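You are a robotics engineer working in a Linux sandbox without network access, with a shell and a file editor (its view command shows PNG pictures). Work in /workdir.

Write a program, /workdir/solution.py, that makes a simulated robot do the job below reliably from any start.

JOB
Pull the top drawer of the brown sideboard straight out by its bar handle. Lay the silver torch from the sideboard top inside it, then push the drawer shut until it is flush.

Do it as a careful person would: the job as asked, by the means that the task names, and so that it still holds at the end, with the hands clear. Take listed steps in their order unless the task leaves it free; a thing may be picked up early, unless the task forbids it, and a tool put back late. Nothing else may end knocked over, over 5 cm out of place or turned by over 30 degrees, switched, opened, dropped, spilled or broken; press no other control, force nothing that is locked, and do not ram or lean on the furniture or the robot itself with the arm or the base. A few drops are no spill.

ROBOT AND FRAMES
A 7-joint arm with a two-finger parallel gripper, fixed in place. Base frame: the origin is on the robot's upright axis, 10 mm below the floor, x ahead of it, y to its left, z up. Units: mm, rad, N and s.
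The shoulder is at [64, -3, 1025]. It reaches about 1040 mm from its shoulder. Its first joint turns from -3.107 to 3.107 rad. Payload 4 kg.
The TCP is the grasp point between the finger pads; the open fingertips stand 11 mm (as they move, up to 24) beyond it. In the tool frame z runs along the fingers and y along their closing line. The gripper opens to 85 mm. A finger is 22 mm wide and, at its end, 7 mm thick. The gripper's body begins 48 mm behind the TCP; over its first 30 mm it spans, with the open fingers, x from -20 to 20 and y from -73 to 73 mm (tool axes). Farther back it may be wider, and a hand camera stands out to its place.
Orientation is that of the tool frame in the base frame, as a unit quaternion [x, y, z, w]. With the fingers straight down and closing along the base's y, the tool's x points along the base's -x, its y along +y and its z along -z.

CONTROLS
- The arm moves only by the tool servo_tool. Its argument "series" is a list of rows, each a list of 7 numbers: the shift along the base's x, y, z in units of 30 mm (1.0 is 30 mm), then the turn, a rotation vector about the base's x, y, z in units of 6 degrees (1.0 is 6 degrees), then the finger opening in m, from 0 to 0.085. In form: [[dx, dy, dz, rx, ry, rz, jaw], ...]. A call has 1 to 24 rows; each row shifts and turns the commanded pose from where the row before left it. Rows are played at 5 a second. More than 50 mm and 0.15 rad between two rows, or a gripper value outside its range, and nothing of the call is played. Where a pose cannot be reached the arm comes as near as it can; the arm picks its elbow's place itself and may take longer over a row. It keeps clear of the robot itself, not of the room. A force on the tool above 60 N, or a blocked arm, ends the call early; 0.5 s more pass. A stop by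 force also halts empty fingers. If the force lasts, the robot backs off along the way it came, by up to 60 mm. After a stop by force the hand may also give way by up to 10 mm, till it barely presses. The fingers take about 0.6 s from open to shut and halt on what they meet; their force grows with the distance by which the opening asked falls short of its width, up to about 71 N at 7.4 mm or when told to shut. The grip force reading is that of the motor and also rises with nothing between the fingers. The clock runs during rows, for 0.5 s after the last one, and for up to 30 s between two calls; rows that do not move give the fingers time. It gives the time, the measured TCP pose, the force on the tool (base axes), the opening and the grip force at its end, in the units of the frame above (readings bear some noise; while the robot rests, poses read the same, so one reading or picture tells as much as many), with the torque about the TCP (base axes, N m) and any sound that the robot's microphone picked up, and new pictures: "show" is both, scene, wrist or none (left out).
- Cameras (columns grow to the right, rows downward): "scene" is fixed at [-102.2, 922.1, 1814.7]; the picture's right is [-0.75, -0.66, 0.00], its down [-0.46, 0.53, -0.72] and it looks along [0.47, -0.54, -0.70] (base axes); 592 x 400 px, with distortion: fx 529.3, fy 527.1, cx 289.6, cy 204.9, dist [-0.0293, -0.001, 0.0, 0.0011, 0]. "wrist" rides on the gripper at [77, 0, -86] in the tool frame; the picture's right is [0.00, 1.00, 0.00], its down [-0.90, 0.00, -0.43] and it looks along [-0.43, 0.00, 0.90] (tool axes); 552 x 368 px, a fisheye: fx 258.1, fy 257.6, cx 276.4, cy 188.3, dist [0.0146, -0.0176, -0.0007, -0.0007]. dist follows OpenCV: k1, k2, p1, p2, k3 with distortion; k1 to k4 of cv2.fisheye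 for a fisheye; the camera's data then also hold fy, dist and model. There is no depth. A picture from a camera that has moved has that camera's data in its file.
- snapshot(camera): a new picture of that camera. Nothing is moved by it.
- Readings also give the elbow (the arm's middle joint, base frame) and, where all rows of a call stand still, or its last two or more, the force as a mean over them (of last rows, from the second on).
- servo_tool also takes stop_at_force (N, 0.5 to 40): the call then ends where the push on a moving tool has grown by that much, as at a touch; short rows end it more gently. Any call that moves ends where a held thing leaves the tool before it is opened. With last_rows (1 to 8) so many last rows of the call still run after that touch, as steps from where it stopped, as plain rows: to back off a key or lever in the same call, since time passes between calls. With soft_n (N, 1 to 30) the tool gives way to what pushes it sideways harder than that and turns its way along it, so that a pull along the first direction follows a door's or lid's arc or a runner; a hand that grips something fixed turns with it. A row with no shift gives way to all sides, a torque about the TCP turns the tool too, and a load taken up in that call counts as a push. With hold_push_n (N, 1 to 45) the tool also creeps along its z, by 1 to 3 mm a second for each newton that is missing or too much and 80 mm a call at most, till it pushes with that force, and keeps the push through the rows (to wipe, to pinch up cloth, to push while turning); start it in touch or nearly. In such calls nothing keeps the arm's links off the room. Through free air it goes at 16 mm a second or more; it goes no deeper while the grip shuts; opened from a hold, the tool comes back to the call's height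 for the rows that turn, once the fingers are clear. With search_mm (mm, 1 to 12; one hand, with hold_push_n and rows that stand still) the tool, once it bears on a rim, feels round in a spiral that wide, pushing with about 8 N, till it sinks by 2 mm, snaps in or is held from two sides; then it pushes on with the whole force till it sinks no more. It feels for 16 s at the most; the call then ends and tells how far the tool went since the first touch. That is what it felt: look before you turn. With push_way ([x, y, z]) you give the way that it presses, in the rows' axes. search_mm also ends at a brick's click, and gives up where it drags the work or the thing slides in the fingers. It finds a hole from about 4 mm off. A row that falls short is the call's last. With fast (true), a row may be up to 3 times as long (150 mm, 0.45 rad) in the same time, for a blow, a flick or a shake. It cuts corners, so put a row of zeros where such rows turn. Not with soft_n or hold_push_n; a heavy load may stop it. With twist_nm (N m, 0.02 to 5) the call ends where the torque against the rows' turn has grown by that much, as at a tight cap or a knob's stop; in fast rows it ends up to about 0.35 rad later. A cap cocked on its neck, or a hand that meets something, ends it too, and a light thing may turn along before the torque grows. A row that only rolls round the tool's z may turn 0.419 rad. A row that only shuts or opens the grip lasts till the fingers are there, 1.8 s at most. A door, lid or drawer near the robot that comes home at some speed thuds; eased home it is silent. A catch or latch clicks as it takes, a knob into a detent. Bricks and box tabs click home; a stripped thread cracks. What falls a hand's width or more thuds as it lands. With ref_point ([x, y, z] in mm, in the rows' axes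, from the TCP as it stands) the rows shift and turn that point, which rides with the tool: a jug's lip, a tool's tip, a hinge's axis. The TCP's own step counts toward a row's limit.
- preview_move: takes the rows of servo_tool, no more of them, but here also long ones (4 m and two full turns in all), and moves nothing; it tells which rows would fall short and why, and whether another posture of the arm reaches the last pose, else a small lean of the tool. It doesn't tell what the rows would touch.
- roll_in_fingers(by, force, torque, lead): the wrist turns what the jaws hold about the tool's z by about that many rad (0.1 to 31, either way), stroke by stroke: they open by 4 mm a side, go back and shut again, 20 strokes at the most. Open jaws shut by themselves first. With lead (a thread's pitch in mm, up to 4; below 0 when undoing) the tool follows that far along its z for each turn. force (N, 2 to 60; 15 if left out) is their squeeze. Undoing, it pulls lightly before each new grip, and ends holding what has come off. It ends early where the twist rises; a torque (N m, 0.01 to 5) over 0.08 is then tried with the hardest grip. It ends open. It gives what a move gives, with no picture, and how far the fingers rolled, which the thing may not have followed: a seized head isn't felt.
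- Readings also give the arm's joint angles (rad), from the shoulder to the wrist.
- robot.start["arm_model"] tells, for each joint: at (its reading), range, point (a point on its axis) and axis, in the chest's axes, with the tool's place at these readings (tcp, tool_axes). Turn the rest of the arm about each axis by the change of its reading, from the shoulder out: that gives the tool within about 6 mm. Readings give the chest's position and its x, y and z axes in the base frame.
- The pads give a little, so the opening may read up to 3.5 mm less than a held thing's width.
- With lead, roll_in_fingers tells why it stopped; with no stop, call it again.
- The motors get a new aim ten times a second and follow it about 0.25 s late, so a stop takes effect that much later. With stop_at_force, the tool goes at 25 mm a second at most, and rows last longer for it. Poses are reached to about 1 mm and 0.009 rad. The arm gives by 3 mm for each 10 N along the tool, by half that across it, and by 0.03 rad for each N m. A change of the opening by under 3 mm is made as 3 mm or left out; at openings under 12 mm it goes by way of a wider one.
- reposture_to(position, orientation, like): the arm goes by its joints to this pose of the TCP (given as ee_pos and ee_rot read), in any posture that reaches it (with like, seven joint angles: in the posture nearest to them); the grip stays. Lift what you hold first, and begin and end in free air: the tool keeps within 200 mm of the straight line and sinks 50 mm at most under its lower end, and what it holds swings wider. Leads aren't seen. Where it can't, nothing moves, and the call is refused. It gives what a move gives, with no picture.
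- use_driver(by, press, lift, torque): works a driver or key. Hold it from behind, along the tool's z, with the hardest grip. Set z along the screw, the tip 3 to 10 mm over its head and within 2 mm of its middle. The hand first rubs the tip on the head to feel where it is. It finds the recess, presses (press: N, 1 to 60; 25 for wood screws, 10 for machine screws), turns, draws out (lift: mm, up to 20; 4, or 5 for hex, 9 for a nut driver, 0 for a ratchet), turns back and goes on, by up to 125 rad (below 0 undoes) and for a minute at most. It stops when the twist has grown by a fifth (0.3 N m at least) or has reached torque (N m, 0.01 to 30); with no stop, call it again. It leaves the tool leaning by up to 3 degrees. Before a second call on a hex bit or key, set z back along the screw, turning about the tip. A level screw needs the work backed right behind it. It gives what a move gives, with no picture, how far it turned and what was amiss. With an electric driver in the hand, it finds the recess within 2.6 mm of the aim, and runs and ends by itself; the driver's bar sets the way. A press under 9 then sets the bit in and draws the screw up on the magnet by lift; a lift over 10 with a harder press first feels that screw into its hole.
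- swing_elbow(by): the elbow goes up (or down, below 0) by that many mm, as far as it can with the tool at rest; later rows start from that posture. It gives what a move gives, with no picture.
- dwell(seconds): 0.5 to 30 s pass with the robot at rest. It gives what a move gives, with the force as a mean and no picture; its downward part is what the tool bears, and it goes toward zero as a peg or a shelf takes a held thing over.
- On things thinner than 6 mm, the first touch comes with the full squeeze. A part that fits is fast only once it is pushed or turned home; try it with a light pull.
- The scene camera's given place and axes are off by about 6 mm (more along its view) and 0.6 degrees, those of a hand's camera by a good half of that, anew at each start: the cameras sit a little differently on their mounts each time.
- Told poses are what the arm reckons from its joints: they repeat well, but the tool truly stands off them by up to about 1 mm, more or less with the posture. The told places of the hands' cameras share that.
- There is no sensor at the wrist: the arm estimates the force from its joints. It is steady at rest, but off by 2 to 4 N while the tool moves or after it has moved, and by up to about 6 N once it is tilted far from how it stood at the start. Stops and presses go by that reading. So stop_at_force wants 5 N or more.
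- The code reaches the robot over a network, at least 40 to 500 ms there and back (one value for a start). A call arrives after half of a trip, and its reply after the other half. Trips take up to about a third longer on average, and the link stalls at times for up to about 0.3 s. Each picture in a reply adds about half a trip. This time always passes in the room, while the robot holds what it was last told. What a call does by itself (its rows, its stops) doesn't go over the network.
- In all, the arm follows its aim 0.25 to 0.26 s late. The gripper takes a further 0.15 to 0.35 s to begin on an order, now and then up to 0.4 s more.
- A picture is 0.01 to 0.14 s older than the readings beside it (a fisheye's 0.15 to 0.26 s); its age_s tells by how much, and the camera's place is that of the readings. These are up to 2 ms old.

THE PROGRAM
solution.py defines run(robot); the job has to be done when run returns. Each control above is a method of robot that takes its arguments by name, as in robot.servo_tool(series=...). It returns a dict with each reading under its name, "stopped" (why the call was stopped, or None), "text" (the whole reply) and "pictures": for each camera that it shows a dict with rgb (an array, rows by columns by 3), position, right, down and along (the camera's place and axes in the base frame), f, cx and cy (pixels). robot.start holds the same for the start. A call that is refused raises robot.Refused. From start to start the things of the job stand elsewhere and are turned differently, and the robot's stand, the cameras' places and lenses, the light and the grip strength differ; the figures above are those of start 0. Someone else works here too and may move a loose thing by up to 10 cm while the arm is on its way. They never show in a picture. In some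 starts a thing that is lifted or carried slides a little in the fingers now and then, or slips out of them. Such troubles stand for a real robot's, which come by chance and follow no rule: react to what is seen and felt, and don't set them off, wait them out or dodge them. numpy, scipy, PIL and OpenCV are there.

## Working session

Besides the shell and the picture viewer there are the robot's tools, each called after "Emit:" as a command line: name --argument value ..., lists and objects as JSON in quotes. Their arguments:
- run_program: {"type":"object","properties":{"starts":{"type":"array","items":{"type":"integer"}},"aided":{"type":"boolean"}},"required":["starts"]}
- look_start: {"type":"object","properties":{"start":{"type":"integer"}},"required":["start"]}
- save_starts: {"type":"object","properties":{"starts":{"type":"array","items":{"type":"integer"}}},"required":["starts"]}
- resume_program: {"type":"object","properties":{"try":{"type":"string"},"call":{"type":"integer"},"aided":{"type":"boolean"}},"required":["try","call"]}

Start 0 reads:
time_s: 0.0
ee_pos: [460.0, -23.8, 1045.0]
ee_rot: [-0.001, 1.0, -0.001, 0.001]
ft_force: [0.0, 0.0, 0.0]
torque: [0.0, 0.0, 0.0]
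finger_gap: 85.2
grip_force: 0.0
joint angles: [0.894, 0.62, 1.621, 1.628, -0.62, 1.552, -2.388]
elbow: [225.9, 187.0, 1364.0]
chest position: [-0.1, 0.0, 1024.9]
chest axes: [[1.0, 0.0002, 0.0], [-0.0002, 1.0, 0.0], [0.0, 0.0, 1.0]]
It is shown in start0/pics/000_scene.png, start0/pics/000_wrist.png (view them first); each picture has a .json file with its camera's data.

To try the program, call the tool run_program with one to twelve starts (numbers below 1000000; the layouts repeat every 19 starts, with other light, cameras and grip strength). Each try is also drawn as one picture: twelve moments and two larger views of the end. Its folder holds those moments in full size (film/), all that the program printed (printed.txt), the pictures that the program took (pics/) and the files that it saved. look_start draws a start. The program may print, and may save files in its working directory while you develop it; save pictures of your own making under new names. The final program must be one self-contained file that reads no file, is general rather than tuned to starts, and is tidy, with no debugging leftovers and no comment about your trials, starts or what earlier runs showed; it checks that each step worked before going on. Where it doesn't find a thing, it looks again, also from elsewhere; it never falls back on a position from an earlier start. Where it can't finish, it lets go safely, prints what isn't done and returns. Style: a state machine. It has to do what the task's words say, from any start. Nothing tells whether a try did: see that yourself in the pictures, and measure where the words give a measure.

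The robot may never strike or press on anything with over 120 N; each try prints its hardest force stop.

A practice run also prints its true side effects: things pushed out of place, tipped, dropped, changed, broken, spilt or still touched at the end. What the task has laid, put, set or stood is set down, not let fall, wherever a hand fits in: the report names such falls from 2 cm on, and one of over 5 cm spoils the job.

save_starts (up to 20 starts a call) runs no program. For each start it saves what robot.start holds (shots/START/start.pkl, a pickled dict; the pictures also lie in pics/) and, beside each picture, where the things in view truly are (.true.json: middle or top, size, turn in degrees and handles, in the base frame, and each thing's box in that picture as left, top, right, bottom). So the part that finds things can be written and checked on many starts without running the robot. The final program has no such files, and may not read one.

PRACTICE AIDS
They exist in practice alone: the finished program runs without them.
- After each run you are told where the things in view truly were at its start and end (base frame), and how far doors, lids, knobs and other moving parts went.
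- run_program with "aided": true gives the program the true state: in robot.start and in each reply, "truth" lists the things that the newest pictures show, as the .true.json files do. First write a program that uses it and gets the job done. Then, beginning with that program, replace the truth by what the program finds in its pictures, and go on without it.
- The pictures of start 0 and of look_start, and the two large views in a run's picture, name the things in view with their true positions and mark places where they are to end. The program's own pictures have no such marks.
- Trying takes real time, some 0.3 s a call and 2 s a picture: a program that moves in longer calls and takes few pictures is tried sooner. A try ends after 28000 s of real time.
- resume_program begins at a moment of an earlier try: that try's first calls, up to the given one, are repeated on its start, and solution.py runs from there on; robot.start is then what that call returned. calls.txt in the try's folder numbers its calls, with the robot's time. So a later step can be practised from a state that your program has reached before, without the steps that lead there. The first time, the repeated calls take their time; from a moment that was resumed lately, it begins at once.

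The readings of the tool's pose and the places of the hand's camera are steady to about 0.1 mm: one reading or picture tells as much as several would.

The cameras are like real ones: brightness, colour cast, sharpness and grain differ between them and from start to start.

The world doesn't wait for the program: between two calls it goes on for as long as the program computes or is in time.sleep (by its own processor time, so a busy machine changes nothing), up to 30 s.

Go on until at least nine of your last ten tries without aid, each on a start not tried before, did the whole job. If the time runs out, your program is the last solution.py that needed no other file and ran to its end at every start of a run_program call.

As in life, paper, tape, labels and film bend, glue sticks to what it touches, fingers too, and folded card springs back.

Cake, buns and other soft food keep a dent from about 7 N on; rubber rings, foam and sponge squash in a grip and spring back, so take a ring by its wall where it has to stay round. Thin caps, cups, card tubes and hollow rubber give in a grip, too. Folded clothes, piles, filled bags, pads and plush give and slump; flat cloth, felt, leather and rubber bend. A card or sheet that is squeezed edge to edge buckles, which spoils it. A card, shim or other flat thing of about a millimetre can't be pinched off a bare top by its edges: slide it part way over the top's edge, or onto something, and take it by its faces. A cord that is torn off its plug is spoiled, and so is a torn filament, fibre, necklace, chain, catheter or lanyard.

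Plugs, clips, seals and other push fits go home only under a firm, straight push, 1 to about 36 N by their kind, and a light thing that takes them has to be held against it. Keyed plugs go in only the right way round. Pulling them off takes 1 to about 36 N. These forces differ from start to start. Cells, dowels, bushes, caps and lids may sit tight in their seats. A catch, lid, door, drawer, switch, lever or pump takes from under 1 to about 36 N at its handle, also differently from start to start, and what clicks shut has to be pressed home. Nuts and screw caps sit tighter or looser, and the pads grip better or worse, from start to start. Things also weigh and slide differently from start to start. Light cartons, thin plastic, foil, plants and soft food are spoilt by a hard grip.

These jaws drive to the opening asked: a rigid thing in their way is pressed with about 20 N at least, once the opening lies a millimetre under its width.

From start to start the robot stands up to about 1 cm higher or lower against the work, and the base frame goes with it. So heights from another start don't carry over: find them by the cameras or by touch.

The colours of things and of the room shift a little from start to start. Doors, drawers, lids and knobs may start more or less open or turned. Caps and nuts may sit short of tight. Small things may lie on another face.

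```bash
cd /workdir; ls -laR . | head -50; cat start0/pics/*.json; nproc; free -g; python3 -c "import cv2, scipy, numpy; print(cv2.__version__, scipy.__version__, numpy.__version__)"; pip list 2>/dev/null
```

```text
.:
total 16
drwxr-xr-x  4 agent agent 4096 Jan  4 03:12 .
drwxr-xr-x 22 root  root  4096 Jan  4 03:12 ..
drwxr-xr-x  2 agent agent 4096 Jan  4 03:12 pics
drwxr-xr-x  3 agent agent 4096 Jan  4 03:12 start0

./pics:
total 8
drwxr-xr-x 2 agent agent 4096 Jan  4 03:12 .
drwxr-xr-x 4 agent agent 4096 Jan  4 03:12 ..

./start0:
total 12
drwxr-xr-x 3 agent agent 4096 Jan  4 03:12 .
drwxr-xr-x 4 agent agent 4096 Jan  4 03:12 ..
drwxr-xr-x 2 agent agent 4096 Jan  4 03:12 pics

./start0/pics:
total 572
drwxr-xr-x 2 agent agent   4096 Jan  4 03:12 .
drwxr-xr-x 3 agent agent   4096 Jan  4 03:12 ..
-rw-r--r-- 1 agent agent    273 Jan  1  1970 000_scene.json
-rw-r--r-- 1 agent agent 333073 Jan  1  1970 000_scene.png
-rw-r--r-- 1 agent agent    270 Jan  1  1970 000_wrist.json
-rw-r--r-- 1 agent agent 231942 Jan  1  1970 000_wrist.png
{"position": [-102.2, 922.1, 1814.7], "right": [-0.7546, -0.6562, 0.0], "down": [-0.4573, 0.5259, -0.7172], "along": [0.4706, -0.5412, -0.6969], "f": 529.3, "cx": 289.6, "cy": 204.9, "fy": 527.1, "dist": [-0.0293, -0.001, 0.0, 0.0011, 0], "model": "radial", "age_s": 0.081}{"position": [384.3, -23.5, 1131.6], "right": [-0.002, 1.0, -0.0019], "down": [0.901, 0.0026, 0.4339], "along": [0.4339, -0.0009, -0.901], "f": 258.1, "cx": 276.4, "cy": 188.3, "fy": 257.6, "dist": [0.0146, -0.0176, -0.0007, -0.0007], "model": "fisheye", "age_s": 0.215}2
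               total        used        free      shared  buff/cache   available
Mem:               3           0           3           0           0           3
Swap:              0           0           0
4.12.0 1.16.1 2.3.5
```

View /workdir/start0/pics/000_scene.png

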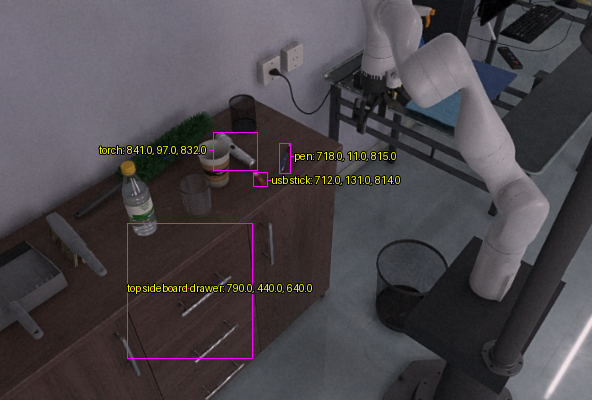

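View /workdir/start0/pics/000_wrist.png

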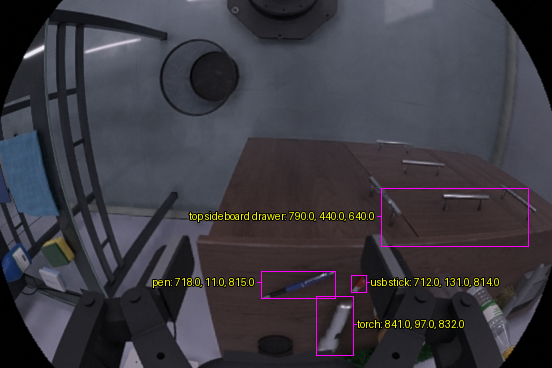

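Emit:
save_starts --starts '[0,1,2,3,4,5,6,7,8,9,10,11,12,13,14,15,16,17,18]'

```text
shots/0: start.pkl, pics/000_scene.true.json, pics/000_wrist.true.json
shots/1: start.pkl, pics/000_scene.true.json, pics/000_wrist.true.json
shots/2: start.pkl, pics/000_scene.true.json, pics/000_wrist.true.json
shots/3: start.pkl, pics/000_scene.true.json, pics/000_wrist.true.json
shots/4: start.pkl, pics/000_scene.true.json, pics/000_wrist.true.json
shots/5: start.pkl, pics/000_scene.true.json, pics/000_wrist.true.json
shots/6: start.pkl, pics/000_scene.true.json, pics/000_wrist.true.json
shots/7: start.pkl, pics/000_scene.true.json, pics/000_wrist.true.json
shots/8: start.pkl, pics/000_scene.true.json, pics/000_wrist.true.json
shots/9: start.pkl, pics/000_scene.true.json, pics/000_wrist.true.json
shots/10: start.pkl, pics/000_scene.true.json, pics/000_wrist.true.json
shots/11: start.pkl, pics/000_scene.true.json, pics/000_wrist.true.json
shots/12: start.pkl, pics/000_scene.true.json, pics/000_wrist.true.json
shots/13: start.pkl, pics/000_scene.true.json, pics/000_wrist.true.json
shots/14: start.pkl, pics/000_scene.true.json, pics/000_wrist.true.json
shots/15: start.pkl, pics/000_scene.true.json, pics/000_wrist.true.json
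shots/16: start.pkl, pics/000_scene.true.json, pics/000_wrist.true.json
shots/17: start.pkl, pics/000_scene.true.json, pics/000_wrist.true.json
shots/18: start.pkl, pics/000_scene.true.json, pics/000_wrist.true.json
```

```bash
cd /workdir; ls -R shots/0; cat shots/0/pics/*.true.json; python3 -c "
import pickle,pprint
d=pickle.load(open('shots/0/start.pkl','rb'))
for k,v in d.items():
    if k=='pictures':
        for c,p in v.items():
            print(c,{a:(b if a!='rgb' else b.shape) for a,b in p.items()})
    else: print(k, v)
"
```

```text
shots/0:
pics
start.pkl

shots/0/pics:
000_scene.json
000_scene.png
000_scene.true.json
000_wrist.json
000_wrist.png
000_wrist.true.json
{"time_s": 0.0, "things": [{"name": "top sideboard drawer", "centre": [790.0, 440.0, 640.0], "handles": [[620.0, 446.0, 670.0]], "moves": "slides", "axis": [-1.0, 0.03, 0.0], "now": 0.0, "shut_open": [0.0, 308.0], "box": [127, 223, 252, 358]}, {"name": "torch", "centre": [841.0, 97.0, 832.0], "size": [167.0, 44.0, 44.0], "yaw": -7.0, "tilt": 0, "foot_top_z": [810.0, 854.0], "handles": [[818.0, 99.0, 827.0]], "box": [213, 132, 257, 170]}, {"name": "pen", "centre": [718.0, 11.0, 815.0], "size": [142.0, 12.0, 10.0], "yaw": -62.0, "tilt": 0, "foot_top_z": [810.0, 820.0], "box": [279, 143, 290, 173]}, {"name": "usb stick", "centre": [712.0, 131.0, 814.0], "size": [58.0, 18.0, 9.0], "yaw": -22.0, "tilt": 0, "foot_top_z": [810.0, 819.0], "box": [253, 172, 267, 186]}]}{"time_s": 0.0, "things": [{"name": "top sideboard drawer", "centre": [790.0, 440.0, 640.0], "handles": [[620.0, 446.0, 670.0]], "moves": "slides", "axis": [-1.0, 0.03, 0.0], "now": 0.0, "shut_open": [0.0, 308.0], "box": [381, 188, 528, 246]}, {"name": "torch", "centre": [841.0, 97.0, 832.0], "size": [167.0, 44.0, 44.0], "yaw": -7.0, "tilt":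 0, "foot_top_z": [810.0, 854.0], "handles": [[818.0, 99.0, 827.0]], "box": [316, 296, 353, 355]}, {"name": "pen", "centre": [718.0, 11.0, 815.0], "size": [142.0, 12.0, 10.0], "yaw": -62.0, "tilt": 0, "foot_top_z": [810.0, 820.0], "box": [261, 271, 335, 298]}, {"name": "usb stick", "centre": [712.0, 131.0, 814.0], "size": [58.0, 18.0, 9.0], "yaw": -22.0, "tilt": 0, "foot_top_z": [810.0, 819.0], "box": [351, 275, 366, 292]}]}stopped None
text time_s: 0.0
ee_pos: [460.0, -23.8, 1045.0]
ee_rot: [-0.001, 1.0, -0.001, 0.001]
ft_force: [0.0, 0.0, 0.0]
torque: [0.0, 0.0, 0.0]
finger_gap: 85.2
grip_force: 0.0
joint angles: [0.894, 0.62, 1.621, 1.628, -0.62, 1.552, -2.388]
elbow: [225.9, 187.0, 1364.0]
chest position: [-0.1, 0.0, 1024.9]
chest axes: [[1.0, 0.0002, 0.0], [-0.0002, 1.0, 0.0], [0.0, 0.0, 1.0]]
time_s 0.0
ee_pos [460.0, -23.8, 1045.0]
ee_rot [-0.001, 1.0, -0.001, 0.001]
ft_force [0.0, 0.0, 0.0]
torque [0.0, 0.0, 0.0]
finger_gap 85.2
grip_force 0.0
joint angles [0.894, 0.62, 1.621, 1.628, -0.62, 1.552, -2.388]
elbow [225.9, 187.0, 1364.0]
chest position [-0.1, 0.0, 1024.9]
chest axes [[1.0, 0.0002, 0.0], [-0.0002, 1.0, 0.0], [0.0, 0.0, 1.0]]
scene {'position': array([-102.2,  922.1, 1814.7]), 'right': array([-0.7546, -0.6562,  0.    ]), 'down': array([-0.4573,  0.5259, -0.7172]), 'along': array([ 0.4706, -0.5412, -0.6969]), 'f': 529.3, 'cx': 289.6, 'cy': 204.9, 'fy': 527.1, 'dist': array([-0.0293, -0.001 ,  0.    ,  0.0011,  0.    ]), 'model': 'radial', 'age_s': 0.081, 'rgb': (400, 592, 3)}
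wrist {'position': array([ 384.3,  -23.5, 1131.6]), 'right': array([-0.002 ,  1.    , -0.0019]), 'down': array([0.901 , 0.0026, 0.4339]), 'along': array([ 4.339e-01, -9.000e-04, -9.010e-01]), 'f': 258.1, 'cx': 276.4, 'cy': 188.3, 'fy': 257.6, 'dist': array([ 0.0146, -0.0176, -0.0007, -0.0007]), 'model': 'fisheye', 'age_s': 0.215, 'rgb': (368, 552, 3)}
arm_model {'at': [0.89396, 0.62012, 1.62176, 1.62787, -0.61994, 1.55142, -2.38796], 'range': [[-3.05433, 3.05433], [-2.19911, 2.19911], [-3.05433, 3.05433], [0.03491, 2.53073], [-3.05433, 3.05433], [-2.04204, 2.04204], [-3.05433, 3.05433]], 'point': [[60.0, 0.0, -128.4], [64.2, -3.4, 0.0], [145.7, 87.9, 171.2], [225.8, 187.1, 338.7], [381.6, 48.6, 331.5], [459.1, -23.6, 329.7], [459.6, -23.6, 162.3]], 'axis': [[0.0, 0.0, 1.0], [-0.7795, 0.6264, 0.0], [-0.364, -0.453, -0.8138], [0.5488, 0.6017, -0.5803], [-0.7306, 0.6826, 0.0169], [0.6828, 0.7306, 0.0008], [-0.0023, 0.0011, 1.0]], 'slides': [False, False, False, False, False, False, False], 'tcp': [459.9, -23.8, 20.2], 'tool_axes': [[-1.0, -0.0021, -0.0023], [-0.0021, 1.0, -0.0011], [0.0023, -0.0011, -1.0]]}
```

```bash
cd /workdir; python3 -c "
import pickle,json,numpy as np
for s in range(19):
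    d=pickle.load(open(f'shots/{s}/start.pkl','rb'))
    print('==',s,d['ee_pos'],d['ee_rot'],d['joint angles'], 'cam',d['scene']['position'],d['scene']['along'],d['scene']['f'],d['scene']['rgb'].shape, d['wrist']['f'], d['wrist']['rgb'].shape)
    seen={}
    for c in ('scene','wrist'):
        for t in json.load(open(f'shots/{s}/pics/000_{c}.true.json'))['things']:
            seen.setdefault(t['name'],[t,[]])[1].append(c[0])
    for n,(t,c) in seen.items():
        print('   ',c,{k:v for k,v in t.items() if k not in('box','moves')})
"
python3 -c "
from PIL import Image
import pickle
for name,rng in (('a',range(0,6)),('b',range(6,12)),('c',range(12,19))):
    im=Image.new('RGB',(592*2+552*2-0,400*4 if name=='c' else 400*3))
    for i,s in enumerate(rng):
        d=pickle.load(open(f'/workdir/shots/{s}/start.pkl','rb'))
        x=(i%2)*(592+552);y=(i//2)*400
        im.paste(Image.fromarray(d['scene']['rgb']),(x,y));im.paste(Image.fromarray(d['wrist']['rgb']),(x+592,y))
    im.save(f'/workdir/pics/all_{name}.png')
"
```

```text
Traceback (most recent call last):
  File "<string>", line 5, in <module>
    print('==',s,d['ee_pos'],d['ee_rot'],d['joint angles'], 'cam',d['scene']['position'],d['scene']['along'],d['scene']['f'],d['scene']['rgb'].shape, d['wrist']['f'], d['wrist']['rgb'].shape)
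                                                                  ~^^^^^^^^^
KeyError: 'scene'
Traceback (most recent call last):
  File "<string>", line 9, in <module>
    im.paste(Image.fromarray(d['scene']['rgb']),(x,y));im.paste(Image.fromarray(d['wrist']['rgb']),(x+592,y))
                             ~^^^^^^^^^
KeyError: 'scene'
```

View /workdir/pics/all_a.png

```text
The path /workdir/pics/all_a.png does not exist. Please provide a valid path.
```

View /workdir/pics/all_b.png

```text
The path /workdir/pics/all_b.png does not exist. Please provide a valid path.
```

View /workdir/pics/all_c.png

```text
The path /workdir/pics/all_c.png does not exist. Please provide a valid path.
```

```bash
cd /workdir; python3 -c "
import pickle,json,numpy as np
for s in range(19):
    d=pickle.load(open(f'shots/{s}/start.pkl','rb'));P=d['pictures']
    print('==',s,d['ee_pos'],d['ee_rot'],d['joint angles'], 'cam',P['scene']['position'],P['scene']['along'],P['scene']['f'],P['scene']['rgb'].shape, P['wrist']['f'], P['wrist']['rgb'].shape)
    seen={}
    for c in ('scene','wrist'):
        for t in json.load(open(f'shots/{s}/pics/000_{c}.true.json'))['things']:
            seen.setdefault(t['name'],[t,[]])[1].append(c[0])
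    for n,(t,c) in seen.items():
        print('   ',''.join(c),[v for k,v in t.items() if k not in('box','moves')])
"
python3 -c "
from PIL import Image
import pickle
for name,rng in (('a',range(0,6)),('b',range(6,12)),('c',range(12,19))):
    im=Image.new('RGB',(592*2+552*2-0,400*4 if name=='c' else 400*3))
    for i,s in enumerate(rng):
        d=pickle.load(open(f'/workdir/shots/{s}/start.pkl','rb'))['pictures']
        x=(i%2)*(592+552);y=(i//2)*400
        im.paste(Image.fromarray(d['scene']['rgb']),(x,y));im.paste(Image.fromarray(d['wrist']['rgb']),(x+592,y))
    im.save(f'/workdir/pics/all_{name}.png')
"
```

```text
== 0 [460.0, -23.8, 1045.0] [-0.001, 1.0, -0.001, 0.001] [0.894, 0.62, 1.621, 1.628, -0.62, 1.552, -2.388] cam [-102.2  922.1 1814.7] [ 0.4706 -0.5412 -0.6969] 529.3 (400, 592, 3) 258.1 (368, 552, 3)
    sw ['top sideboard drawer', [790.0, 440.0, 640.0], [[620.0, 446.0, 670.0]], [-1.0, 0.03, 0.0], 0.0, [0.0, 308.0]]
    sw ['torch', [841.0, 97.0, 832.0], [167.0, 44.0, 44.0], -7.0, 0, [810.0, 854.0], [[818.0, 99.0, 827.0]]]
    sw ['pen', [718.0, 11.0, 815.0], [142.0, 12.0, 10.0], -62.0, 0, [810.0, 820.0]]
    sw ['usb stick', [712.0, 131.0, 814.0], [58.0, 18.0, 9.0], -22.0, 0, [810.0, 819.0]]
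== 1 [284.5, 383.9, 1026.8] [0.001, 1.0, 0.002, 0.001] [1.019, 0.342, -0.026, 1.501, 0.009, 1.293, 2.093] cam [ 206.1 1130.7 1865.5] [ 0.183  -0.6414 -0.7451] 529.3 (400, 592, 3) 258.1 (368, 552, 3)
    sw ['top sideboard drawer', [725.0, 574.0, 623.0], [[556.0, 555.0, 652.0]], [-0.99, -0.11, 0.0], 0.0, [0.0, 308.0]]
    sw ['torch', [861.0, 156.0, 814.0], [167.0, 44.0, 44.0], -94.0, 0, [792.0, 836.0], [[862.0, 179.0, 810.0]]]
== 2 [450.0, 96.4, 1065.1] [0.0, 1.0, 0.0, 0.0] [-0.531, 0.428, -1.148, 1.517, 0.391, 1.449, 2.51] cam [ 229.3 -526.7 1323.4] [ 0.3278  0.8283 -0.4545] 480.2 (400, 592, 3) 258.1 (368, 552, 3)
    sw ['top sideboard drawer', [784.0, 393.0, 623.0], [[615.0, 413.0, 653.0]], [-0.99, 0.12, 0.0], 0.0, [0.0, 308.0]]
    sw ['torch', [803.0, 35.0, 815.0], [167.0, 44.0, 44.0], -12.0, 0, [792.0, 837.0], [[780.0, 39.0, 810.0]]]
    sw ['usb stick', [678.0, 81.0, 797.0], [58.0, 18.0, 9.0], -27.0, 0, [792.0, 801.0]]
    sw ['pen', [673.0, -40.0, 797.0], [142.0, 12.0, 10.0], -67.0, 0, [792.0, 803.0]]
    sw ['paper cup', [777.0, 149.0, 849.0], [90.0, 88.0, 112.0], -97.0, 0, [792.0, 905.0]]
    sw ['tumbler', [742.0, 277.0, 838.0], [80.0, 78.0, 92.0], -97.0, 0, [792.0, 884.0]]
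== 3 [66.6, 370.3, 1075.9] [0.0, 1.0, 0.0, -0.001] [1.539, 0.145, -0.01, 1.604, 0.0, 1.391, 1.592] cam [-151.9 1134.2 1619.2] [ 0.4456 -0.6992 -0.5591] 529.3 (400, 592, 3) 258.1 (368, 552, 3)
    sw ['top sideboard drawer', [749.0, 499.0, 639.0], [[579.0, 496.0, 668.0]], [-1.0, -0.02, 0.0], 0.0, [0.0, 308.0]]
    sw ['torch', [792.0, -11.0, 831.0], [167.0, 44.0, 44.0], 102.0, 0, [808.0, 853.0], [[797.0, -34.0, 826.0]]]
== 4 [273.8, 369.7, 1041.0] [-0.001, 1.0, 0.0, 0.001] [1.016, 0.295, -0.038, 1.522, 0.012, 1.323, 2.087] cam [ 144.6  897.  1437.2] [ 0.3333 -0.7327 -0.5933] 401.1 (400, 592, 3) 258.1 (368, 552, 3)
    sw ['top sideboard drawer', [801.0, 427.0, 632.0], [[631.0, 440.0, 661.0]], [-1.0, 0.08, 0.0], 0.0, [0.0, 308.0]]
    sw ['torch', [772.0, -7.0, 824.0], [167.0, 44.0, 44.0], -81.0, 0, [801.0, 846.0], [[767.0, 15.0, 819.0]]]
== 5 [466.3, 278.3, 1037.1] [0.0, 1.0, 0.0, 0.0] [0.419, 0.471, -0.297, 1.293, 0.136, 1.396, 2.435] cam [ 140.4  774.5 1566.6] [ 0.3411 -0.6115 -0.7139] 383.3 (400, 592, 3) 258.1 (368, 552, 3)
    sw ['top sideboard drawer', [771.0, 472.0, 621.0], [[601.0, 465.0, 650.0]], [-1.0, -0.04, 0.0], 0.0, [0.0, 308.0]]
    sw ['torch', [848.0, 1.0, 813.0], [167.0, 44.0, 44.0], 83.0, 0, [790.0, 835.0], [[846.0, -22.0, 808.0]]]
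    sw ['tumbler', [748.0, 351.0, 836.0], [80.0, 78.0, 92.0], -88.0, 0, [790.0, 882.0]]
    sw ['usb stick', [717.0, 143.0, 795.0], [58.0, 18.0, 9.0], -18.0, 0, [790.0, 799.0]]
    sw ['lid', [792.0, 493.0, 1000.0], [32.0, 32.0, 13.0], -88.0, 0, [994.0, 1007.0]]
    sw ['paper cup', [804.0, 227.0, 847.0], [90.0, 88.0, 112.0], -88.0, 0, [790.0, 903.0]]
    sw ['water bottle', [792.0, 493.0, 897.0], [64.0, 64.0, 213.0], -88.0, 0, [790.0, 1003.0]]
    sw ['pen', [732.0, 23.0, 795.0], [142.0, 12.0, 10.0], -58.0, 0, [790.0, 800.0]]
== 6 [296.9, 351.6, 1113.1] [0.001, 1.0, -0.001, 0.0] [0.997, 0.264, 0.03, 1.333, -0.009, 1.545, 2.173] cam [ 544.1 -443.8 1492.7] [-0.0207  0.757  -0.653 ] 503.2 (400, 592, 3) 258.1 (368, 552, 3)
    sw ['top sideboard drawer', [716.0, 492.0, 622.0], [[546.0, 484.0, 652.0]], [-1.0, -0.04, 0.0], 0.0, [0.0, 308.0]]
    sw ['torch', [797.0, 62.0, 814.0], [167.0, 44.0, 44.0], -2.0, 0, [792.0, 836.0], [[774.0, 62.0, 809.0]]]
== 7 [282.7, 248.0, 1118.5] [0.001, 1.0, 0.0, 0.0] [0.82, 0.047, -0.016, 1.578, 0.0, 1.517, 2.304] cam [-293.7  537.2 1457.5] [ 0.7004 -0.2492 -0.6688] 463.4 (400, 592, 3) 258.1 (368, 552, 3)
    sw ['top sideboard drawer', [641.0, 601.0, 638.0], [[471.0, 583.0, 667.0]], [-0.99, -0.11, 0.0], 0.0, [0.0, 308.0]]
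    sw ['torch', [574.0, 132.0, 830.0], [167.0, 44.0, 44.0], 94.0, 0, [807.0, 852.0], [[577.0, 109.0, 825.0]]]
== 8 [379.7, 183.4, 1100.2] [0.0, 1.0, 0.0, 0.0] [-0.056, 0.188, -0.702, 1.522, 0.122, 1.477, 2.492] cam [ 523.6 -612.2 1360.1] [ 0.0411  0.8351 -0.5485] 510.0 (400, 592, 3) 258.1 (368, 552, 3)
    sw ['top sideboard drawer', [772.0, 404.0, 623.0], [[602.0, 415.0, 653.0]], [-1.0, 0.07, 0.0], 0.0, [0.0, 308.0]]
    sw ['torch', [805.0, -43.0, 815.0], [167.0, 44.0, 44.0], -9.0, 0, [792.0, 837.0], [[782.0, -41.0, 810.0]]]
== 9 [438.7, 139.0, 1075.1] [0.0, 1.0, 0.0, 0.0] [-0.401, 0.414, -1.119, 1.485, 0.372, 1.475, 2.421] cam [ 117.5 1084.4 1765.9] [ 0.279  -0.6924 -0.6654] 529.3 (400, 592, 3) 258.1 (368, 552, 3)
    sw ['top sideboard drawer', [818.0, 395.0, 632.0], [[649.0, 414.0, 661.0]], [-0.99, 0.11, 0.0], 0.0, [0.0, 308.0]]
    sw ['torch', [880.0, -4.0, 823.0], [167.0, 44.0, 44.0], -11.0, 0, [801.0, 845.0], [[857.0, 0.0, 818.0]]]
    sw ['usb stick', [754.0, 40.0, 805.0], [58.0, 18.0, 9.0], -26.0, 180, [801.0, 810.0]]
    sw ['tumbler', [777.0, 279.0, 847.0], [80.0, 78.0, 92.0], -96.0, 0, [801.0, 893.0]]
== 10 [467.1, -189.4, 1057.1] [0.001, 1.0, 0.0, 0.0] [0.014, 0.374, 0.672, 1.428, -0.232, 1.421, -2.484] cam [ -61.5  554.9 1504.9] [ 0.6063 -0.4348 -0.6658] 353.3 (400, 592, 3) 258.1 (368, 552, 3)
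    sw ['top sideboard drawer', [817.0, 360.0, 639.0], [[648.0, 381.0, 668.0]], [-0.99, 0.12, 0.0], 0.0, [0.0, 308.0]]
    sw ['torch', [803.0, -177.0, 830.0], [167.0, 44.0, 44.0], 85.0, 1, [807.0, 853.0], [[802.0, -200.0, 825.0]]]
    sw ['pen', [697.0, -153.0, 813.0], [142.0, 12.0, 10.0], -67.0, 0, [808.0, 818.0]]
    sw ['usb stick', [701.0, -33.0, 812.0], [58.0, 18.0, 9.0], -27.0, 0, [808.0, 817.0]]
    sw ['paper cup', [800.0, 36.0, 864.0], [90.0, 88.0, 112.0], -97.0, 0, [808.0, 920.0]]
== 11 [456.7, 101.3, 1124.5] [0.001, 1.0, 0.0, 0.001] [-0.4, 0.36, -0.974, 1.323, 0.295, 1.606, 2.609] cam [   4.   928.6 1418.3] [ 0.4148 -0.7051 -0.5751] 406.9 (400, 592, 3) 258.1 (368, 552, 3)
    sw ['top sideboard drawer', [707.0, 538.0, 631.0], [[537.0, 523.0, 661.0]], [-1.0, -0.09, 0.0], 0.0, [0.0, 308.0]]
    sw ['torch', [751.0, 100.0, 823.0], [167.0, 44.0, 44.0], -78.0, 0, [801.0, 845.0], [[745.0, 122.0, 818.0]]]
    sw ['usb stick', [638.0, 171.0, 805.0], [58.0, 18.0, 9.0], -15.0, 0, [801.0, 810.0]]
    sw ['pen', [659.0, 52.0, 806.0], [142.0, 12.0, 10.0], -55.0, 0, [801.0, 811.0]]
    sw ['paper cup', [721.0, 258.0, 857.0], [90.0, 88.0, 112.0], -85.0, 0, [801.0, 913.0]]
== 12 [327.4, 322.7, 1032.1] [0.0, 1.0, 0.0, 0.0] [0.867, 0.281, -0.01, 1.571, 0.002, 1.288, 2.264] cam [  18.7  899.9 1373.7] [ 0.4752 -0.6892 -0.5471] 436.0 (400, 592, 3) 258.1 (368, 552, 3)
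    sw ['top sideboard drawer', [795.0, 458.0, 622.0], [[625.0, 463.0, 651.0]], [-1.0, 0.03, 0.0], 0.0, [0.0, 308.0]]
    sw ['torch', [667.0, 128.0, 813.0], [167.0, 44.0, 44.0], -82.0, 0, [791.0, 835.0], [[663.0, 151.0, 809.0]]]
== 13 [436.1, 146.3, 1072.4] [0.0, 1.0, 0.0, 0.0] [-0.302, 0.356, -0.955, 1.494, 0.291, 1.44, 2.482] cam [-102.4  761.7 1920.2] [ 0.482 -0.405 -0.777] 469.5 (400, 592, 3) 258.1 (368, 552, 3)
    sw ['top sideboard drawer', [740.0, 495.0, 640.0], [[570.0, 485.0, 670.0]], [-1.0, -0.06, 0.0], 0.0, [0.0, 308.0]]
    sw ['torch', [817.0, 2.0, 832.0], [167.0, 44.0, 44.0], -105.0, 0, [809.0, 854.0], [[823.0, 25.0, 827.0]]]
    sw ['usb stick', [691.0, 170.0, 814.0], [58.0, 18.0, 9.0], -17.0, 0, [809.0, 818.0]]
    sw ['pen', [708.0, 51.0, 814.0], [142.0, 12.0, 10.0], -57.0, 0, [809.0, 820.0]]
    sw ['paper cup', [776.0, 255.0, 866.0], [90.0, 88.0, 112.0], -87.0, 0, [809.0, 922.0]]
    sw ['tumbler', [719.0, 374.0, 855.0], [80.0, 78.0, 92.0], -87.0, 0, [809.0, 901.0]]
== 14 [217.8, 405.2, 1066.8] [0.0, 1.0, 0.0, 0.0] [1.194, 0.3, -0.003, 1.431, 0.002, 1.408, 1.944] cam [ 211.5  978.1 1493. ] [ 0.1671 -0.7466 -0.6439] 397.9 (400, 592, 3) 258.1 (368, 552, 3)
    sw ['top sideboard drawer', [690.0, 567.0, 626.0], [[520.0, 548.0, 655.0]], [-0.99, -0.11, 0.0], 0.0, [0.0, 308.0]]
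    sw ['torch', [805.0, 50.0, 817.0], [167.0, 44.0, 44.0], -80.0, 0, [795.0, 840.0], [[800.0, 73.0, 813.0]]]
== 15 [354.3, 279.9, 1042.2] [0.0, 1.0, 0.0, 0.0] [0.656, 0.251, -0.131, 1.583, 0.033, 1.309, 2.349] cam [ 479.7  913.8 1574.5] [-0.0216 -0.7012 -0.7126] 441.4 (400, 592, 3) 258.1 (368, 552, 3)
    sw ['top sideboard drawer', [799.0, 430.0, 631.0], [[630.0, 450.0, 660.0]], [-0.99, 0.12, 0.0], 0.0, [0.0, 308.0]]
    sw ['torch', [783.0, 39.0, 823.0], [167.0, 44.0, 44.0], -12.0, 0, [800.0, 845.0], [[760.0, 43.0, 818.0]]]
    sw ['usb stick', [657.0, 84.0, 805.0], [58.0, 18.0, 9.0], -27.0, 0, [800.0, 809.0]]
== 16 [261.2, 271.3, 1116.7] [0.002, 1.0, 0.0, 0.0] [0.927, 0.058, -0.003, 1.574, 0.0, 1.51, 2.208] cam [ 507.4 -424.9 1422.1] [ 0.0081  0.8111 -0.5848] 467.9 (400, 592, 3) 258.1 (368, 552, 3)
    sw ['top sideboard drawer', [684.0, 557.0, 623.0], [[515.0, 542.0, 652.0]], [-1.0, -0.09, 0.0], 0.0, [0.0, 308.0]]
    sw ['torch', [824.0, 178.0, 814.0], [167.0, 44.0, 44.0], 0.0, 0, [792.0, 836.0], [[801.0, 177.0, 809.0]]]
== 17 [372.1, 191.7, 1113.6] [-0.001, 1.0, 0.0, 0.0] [0.033, 0.168, -0.62, 1.491, 0.098, 1.513, 2.489] cam [ -72.7  705.4 1427.2] [ 0.6677 -0.4702 -0.5771] 407.0 (400, 592, 3) 258.1 (368, 552, 3)
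    sw ['top sideboard drawer', [821.0, 428.0, 637.0], [[652.0, 445.0, 666.0]], [-1.0, 0.1, 0.0], 0.0, [0.0, 308.0]]
    sw ['torch', [799.0, 38.0, 828.0], [167.0, 44.0, 44.0], -11.0, 0, [806.0, 850.0], [[776.0, 42.0, 823.0]]]
    sw ['usb stick', [673.0, 81.0, 810.0], [58.0, 18.0, 9.0], -26.0, 0, [806.0, 815.0]]
== 18 [179.5, 423.4, 1043.5] [0.0, 1.0, 0.0, 0.0] [1.299, 0.323, 0.007, 1.475, -0.002, 1.344, 1.85] cam [-245.2  554.7 1434.3] [ 0.7352 -0.3176 -0.5989] 392.8 (400, 592, 3) 258.1 (368, 552, 3)
    sw ['top sideboard drawer', [708.0, 469.0, 632.0], [[537.0, 470.0, 661.0]], [-1.0, 0.0, 0.0], 0.0, [0.0, 308.0]]
    sw ['torch', [721.0, 79.0, 823.0], [167.0, 44.0, 44.0], -5.0, 0, [801.0, 845.0], [[698.0, 80.0, 818.0]]]
```

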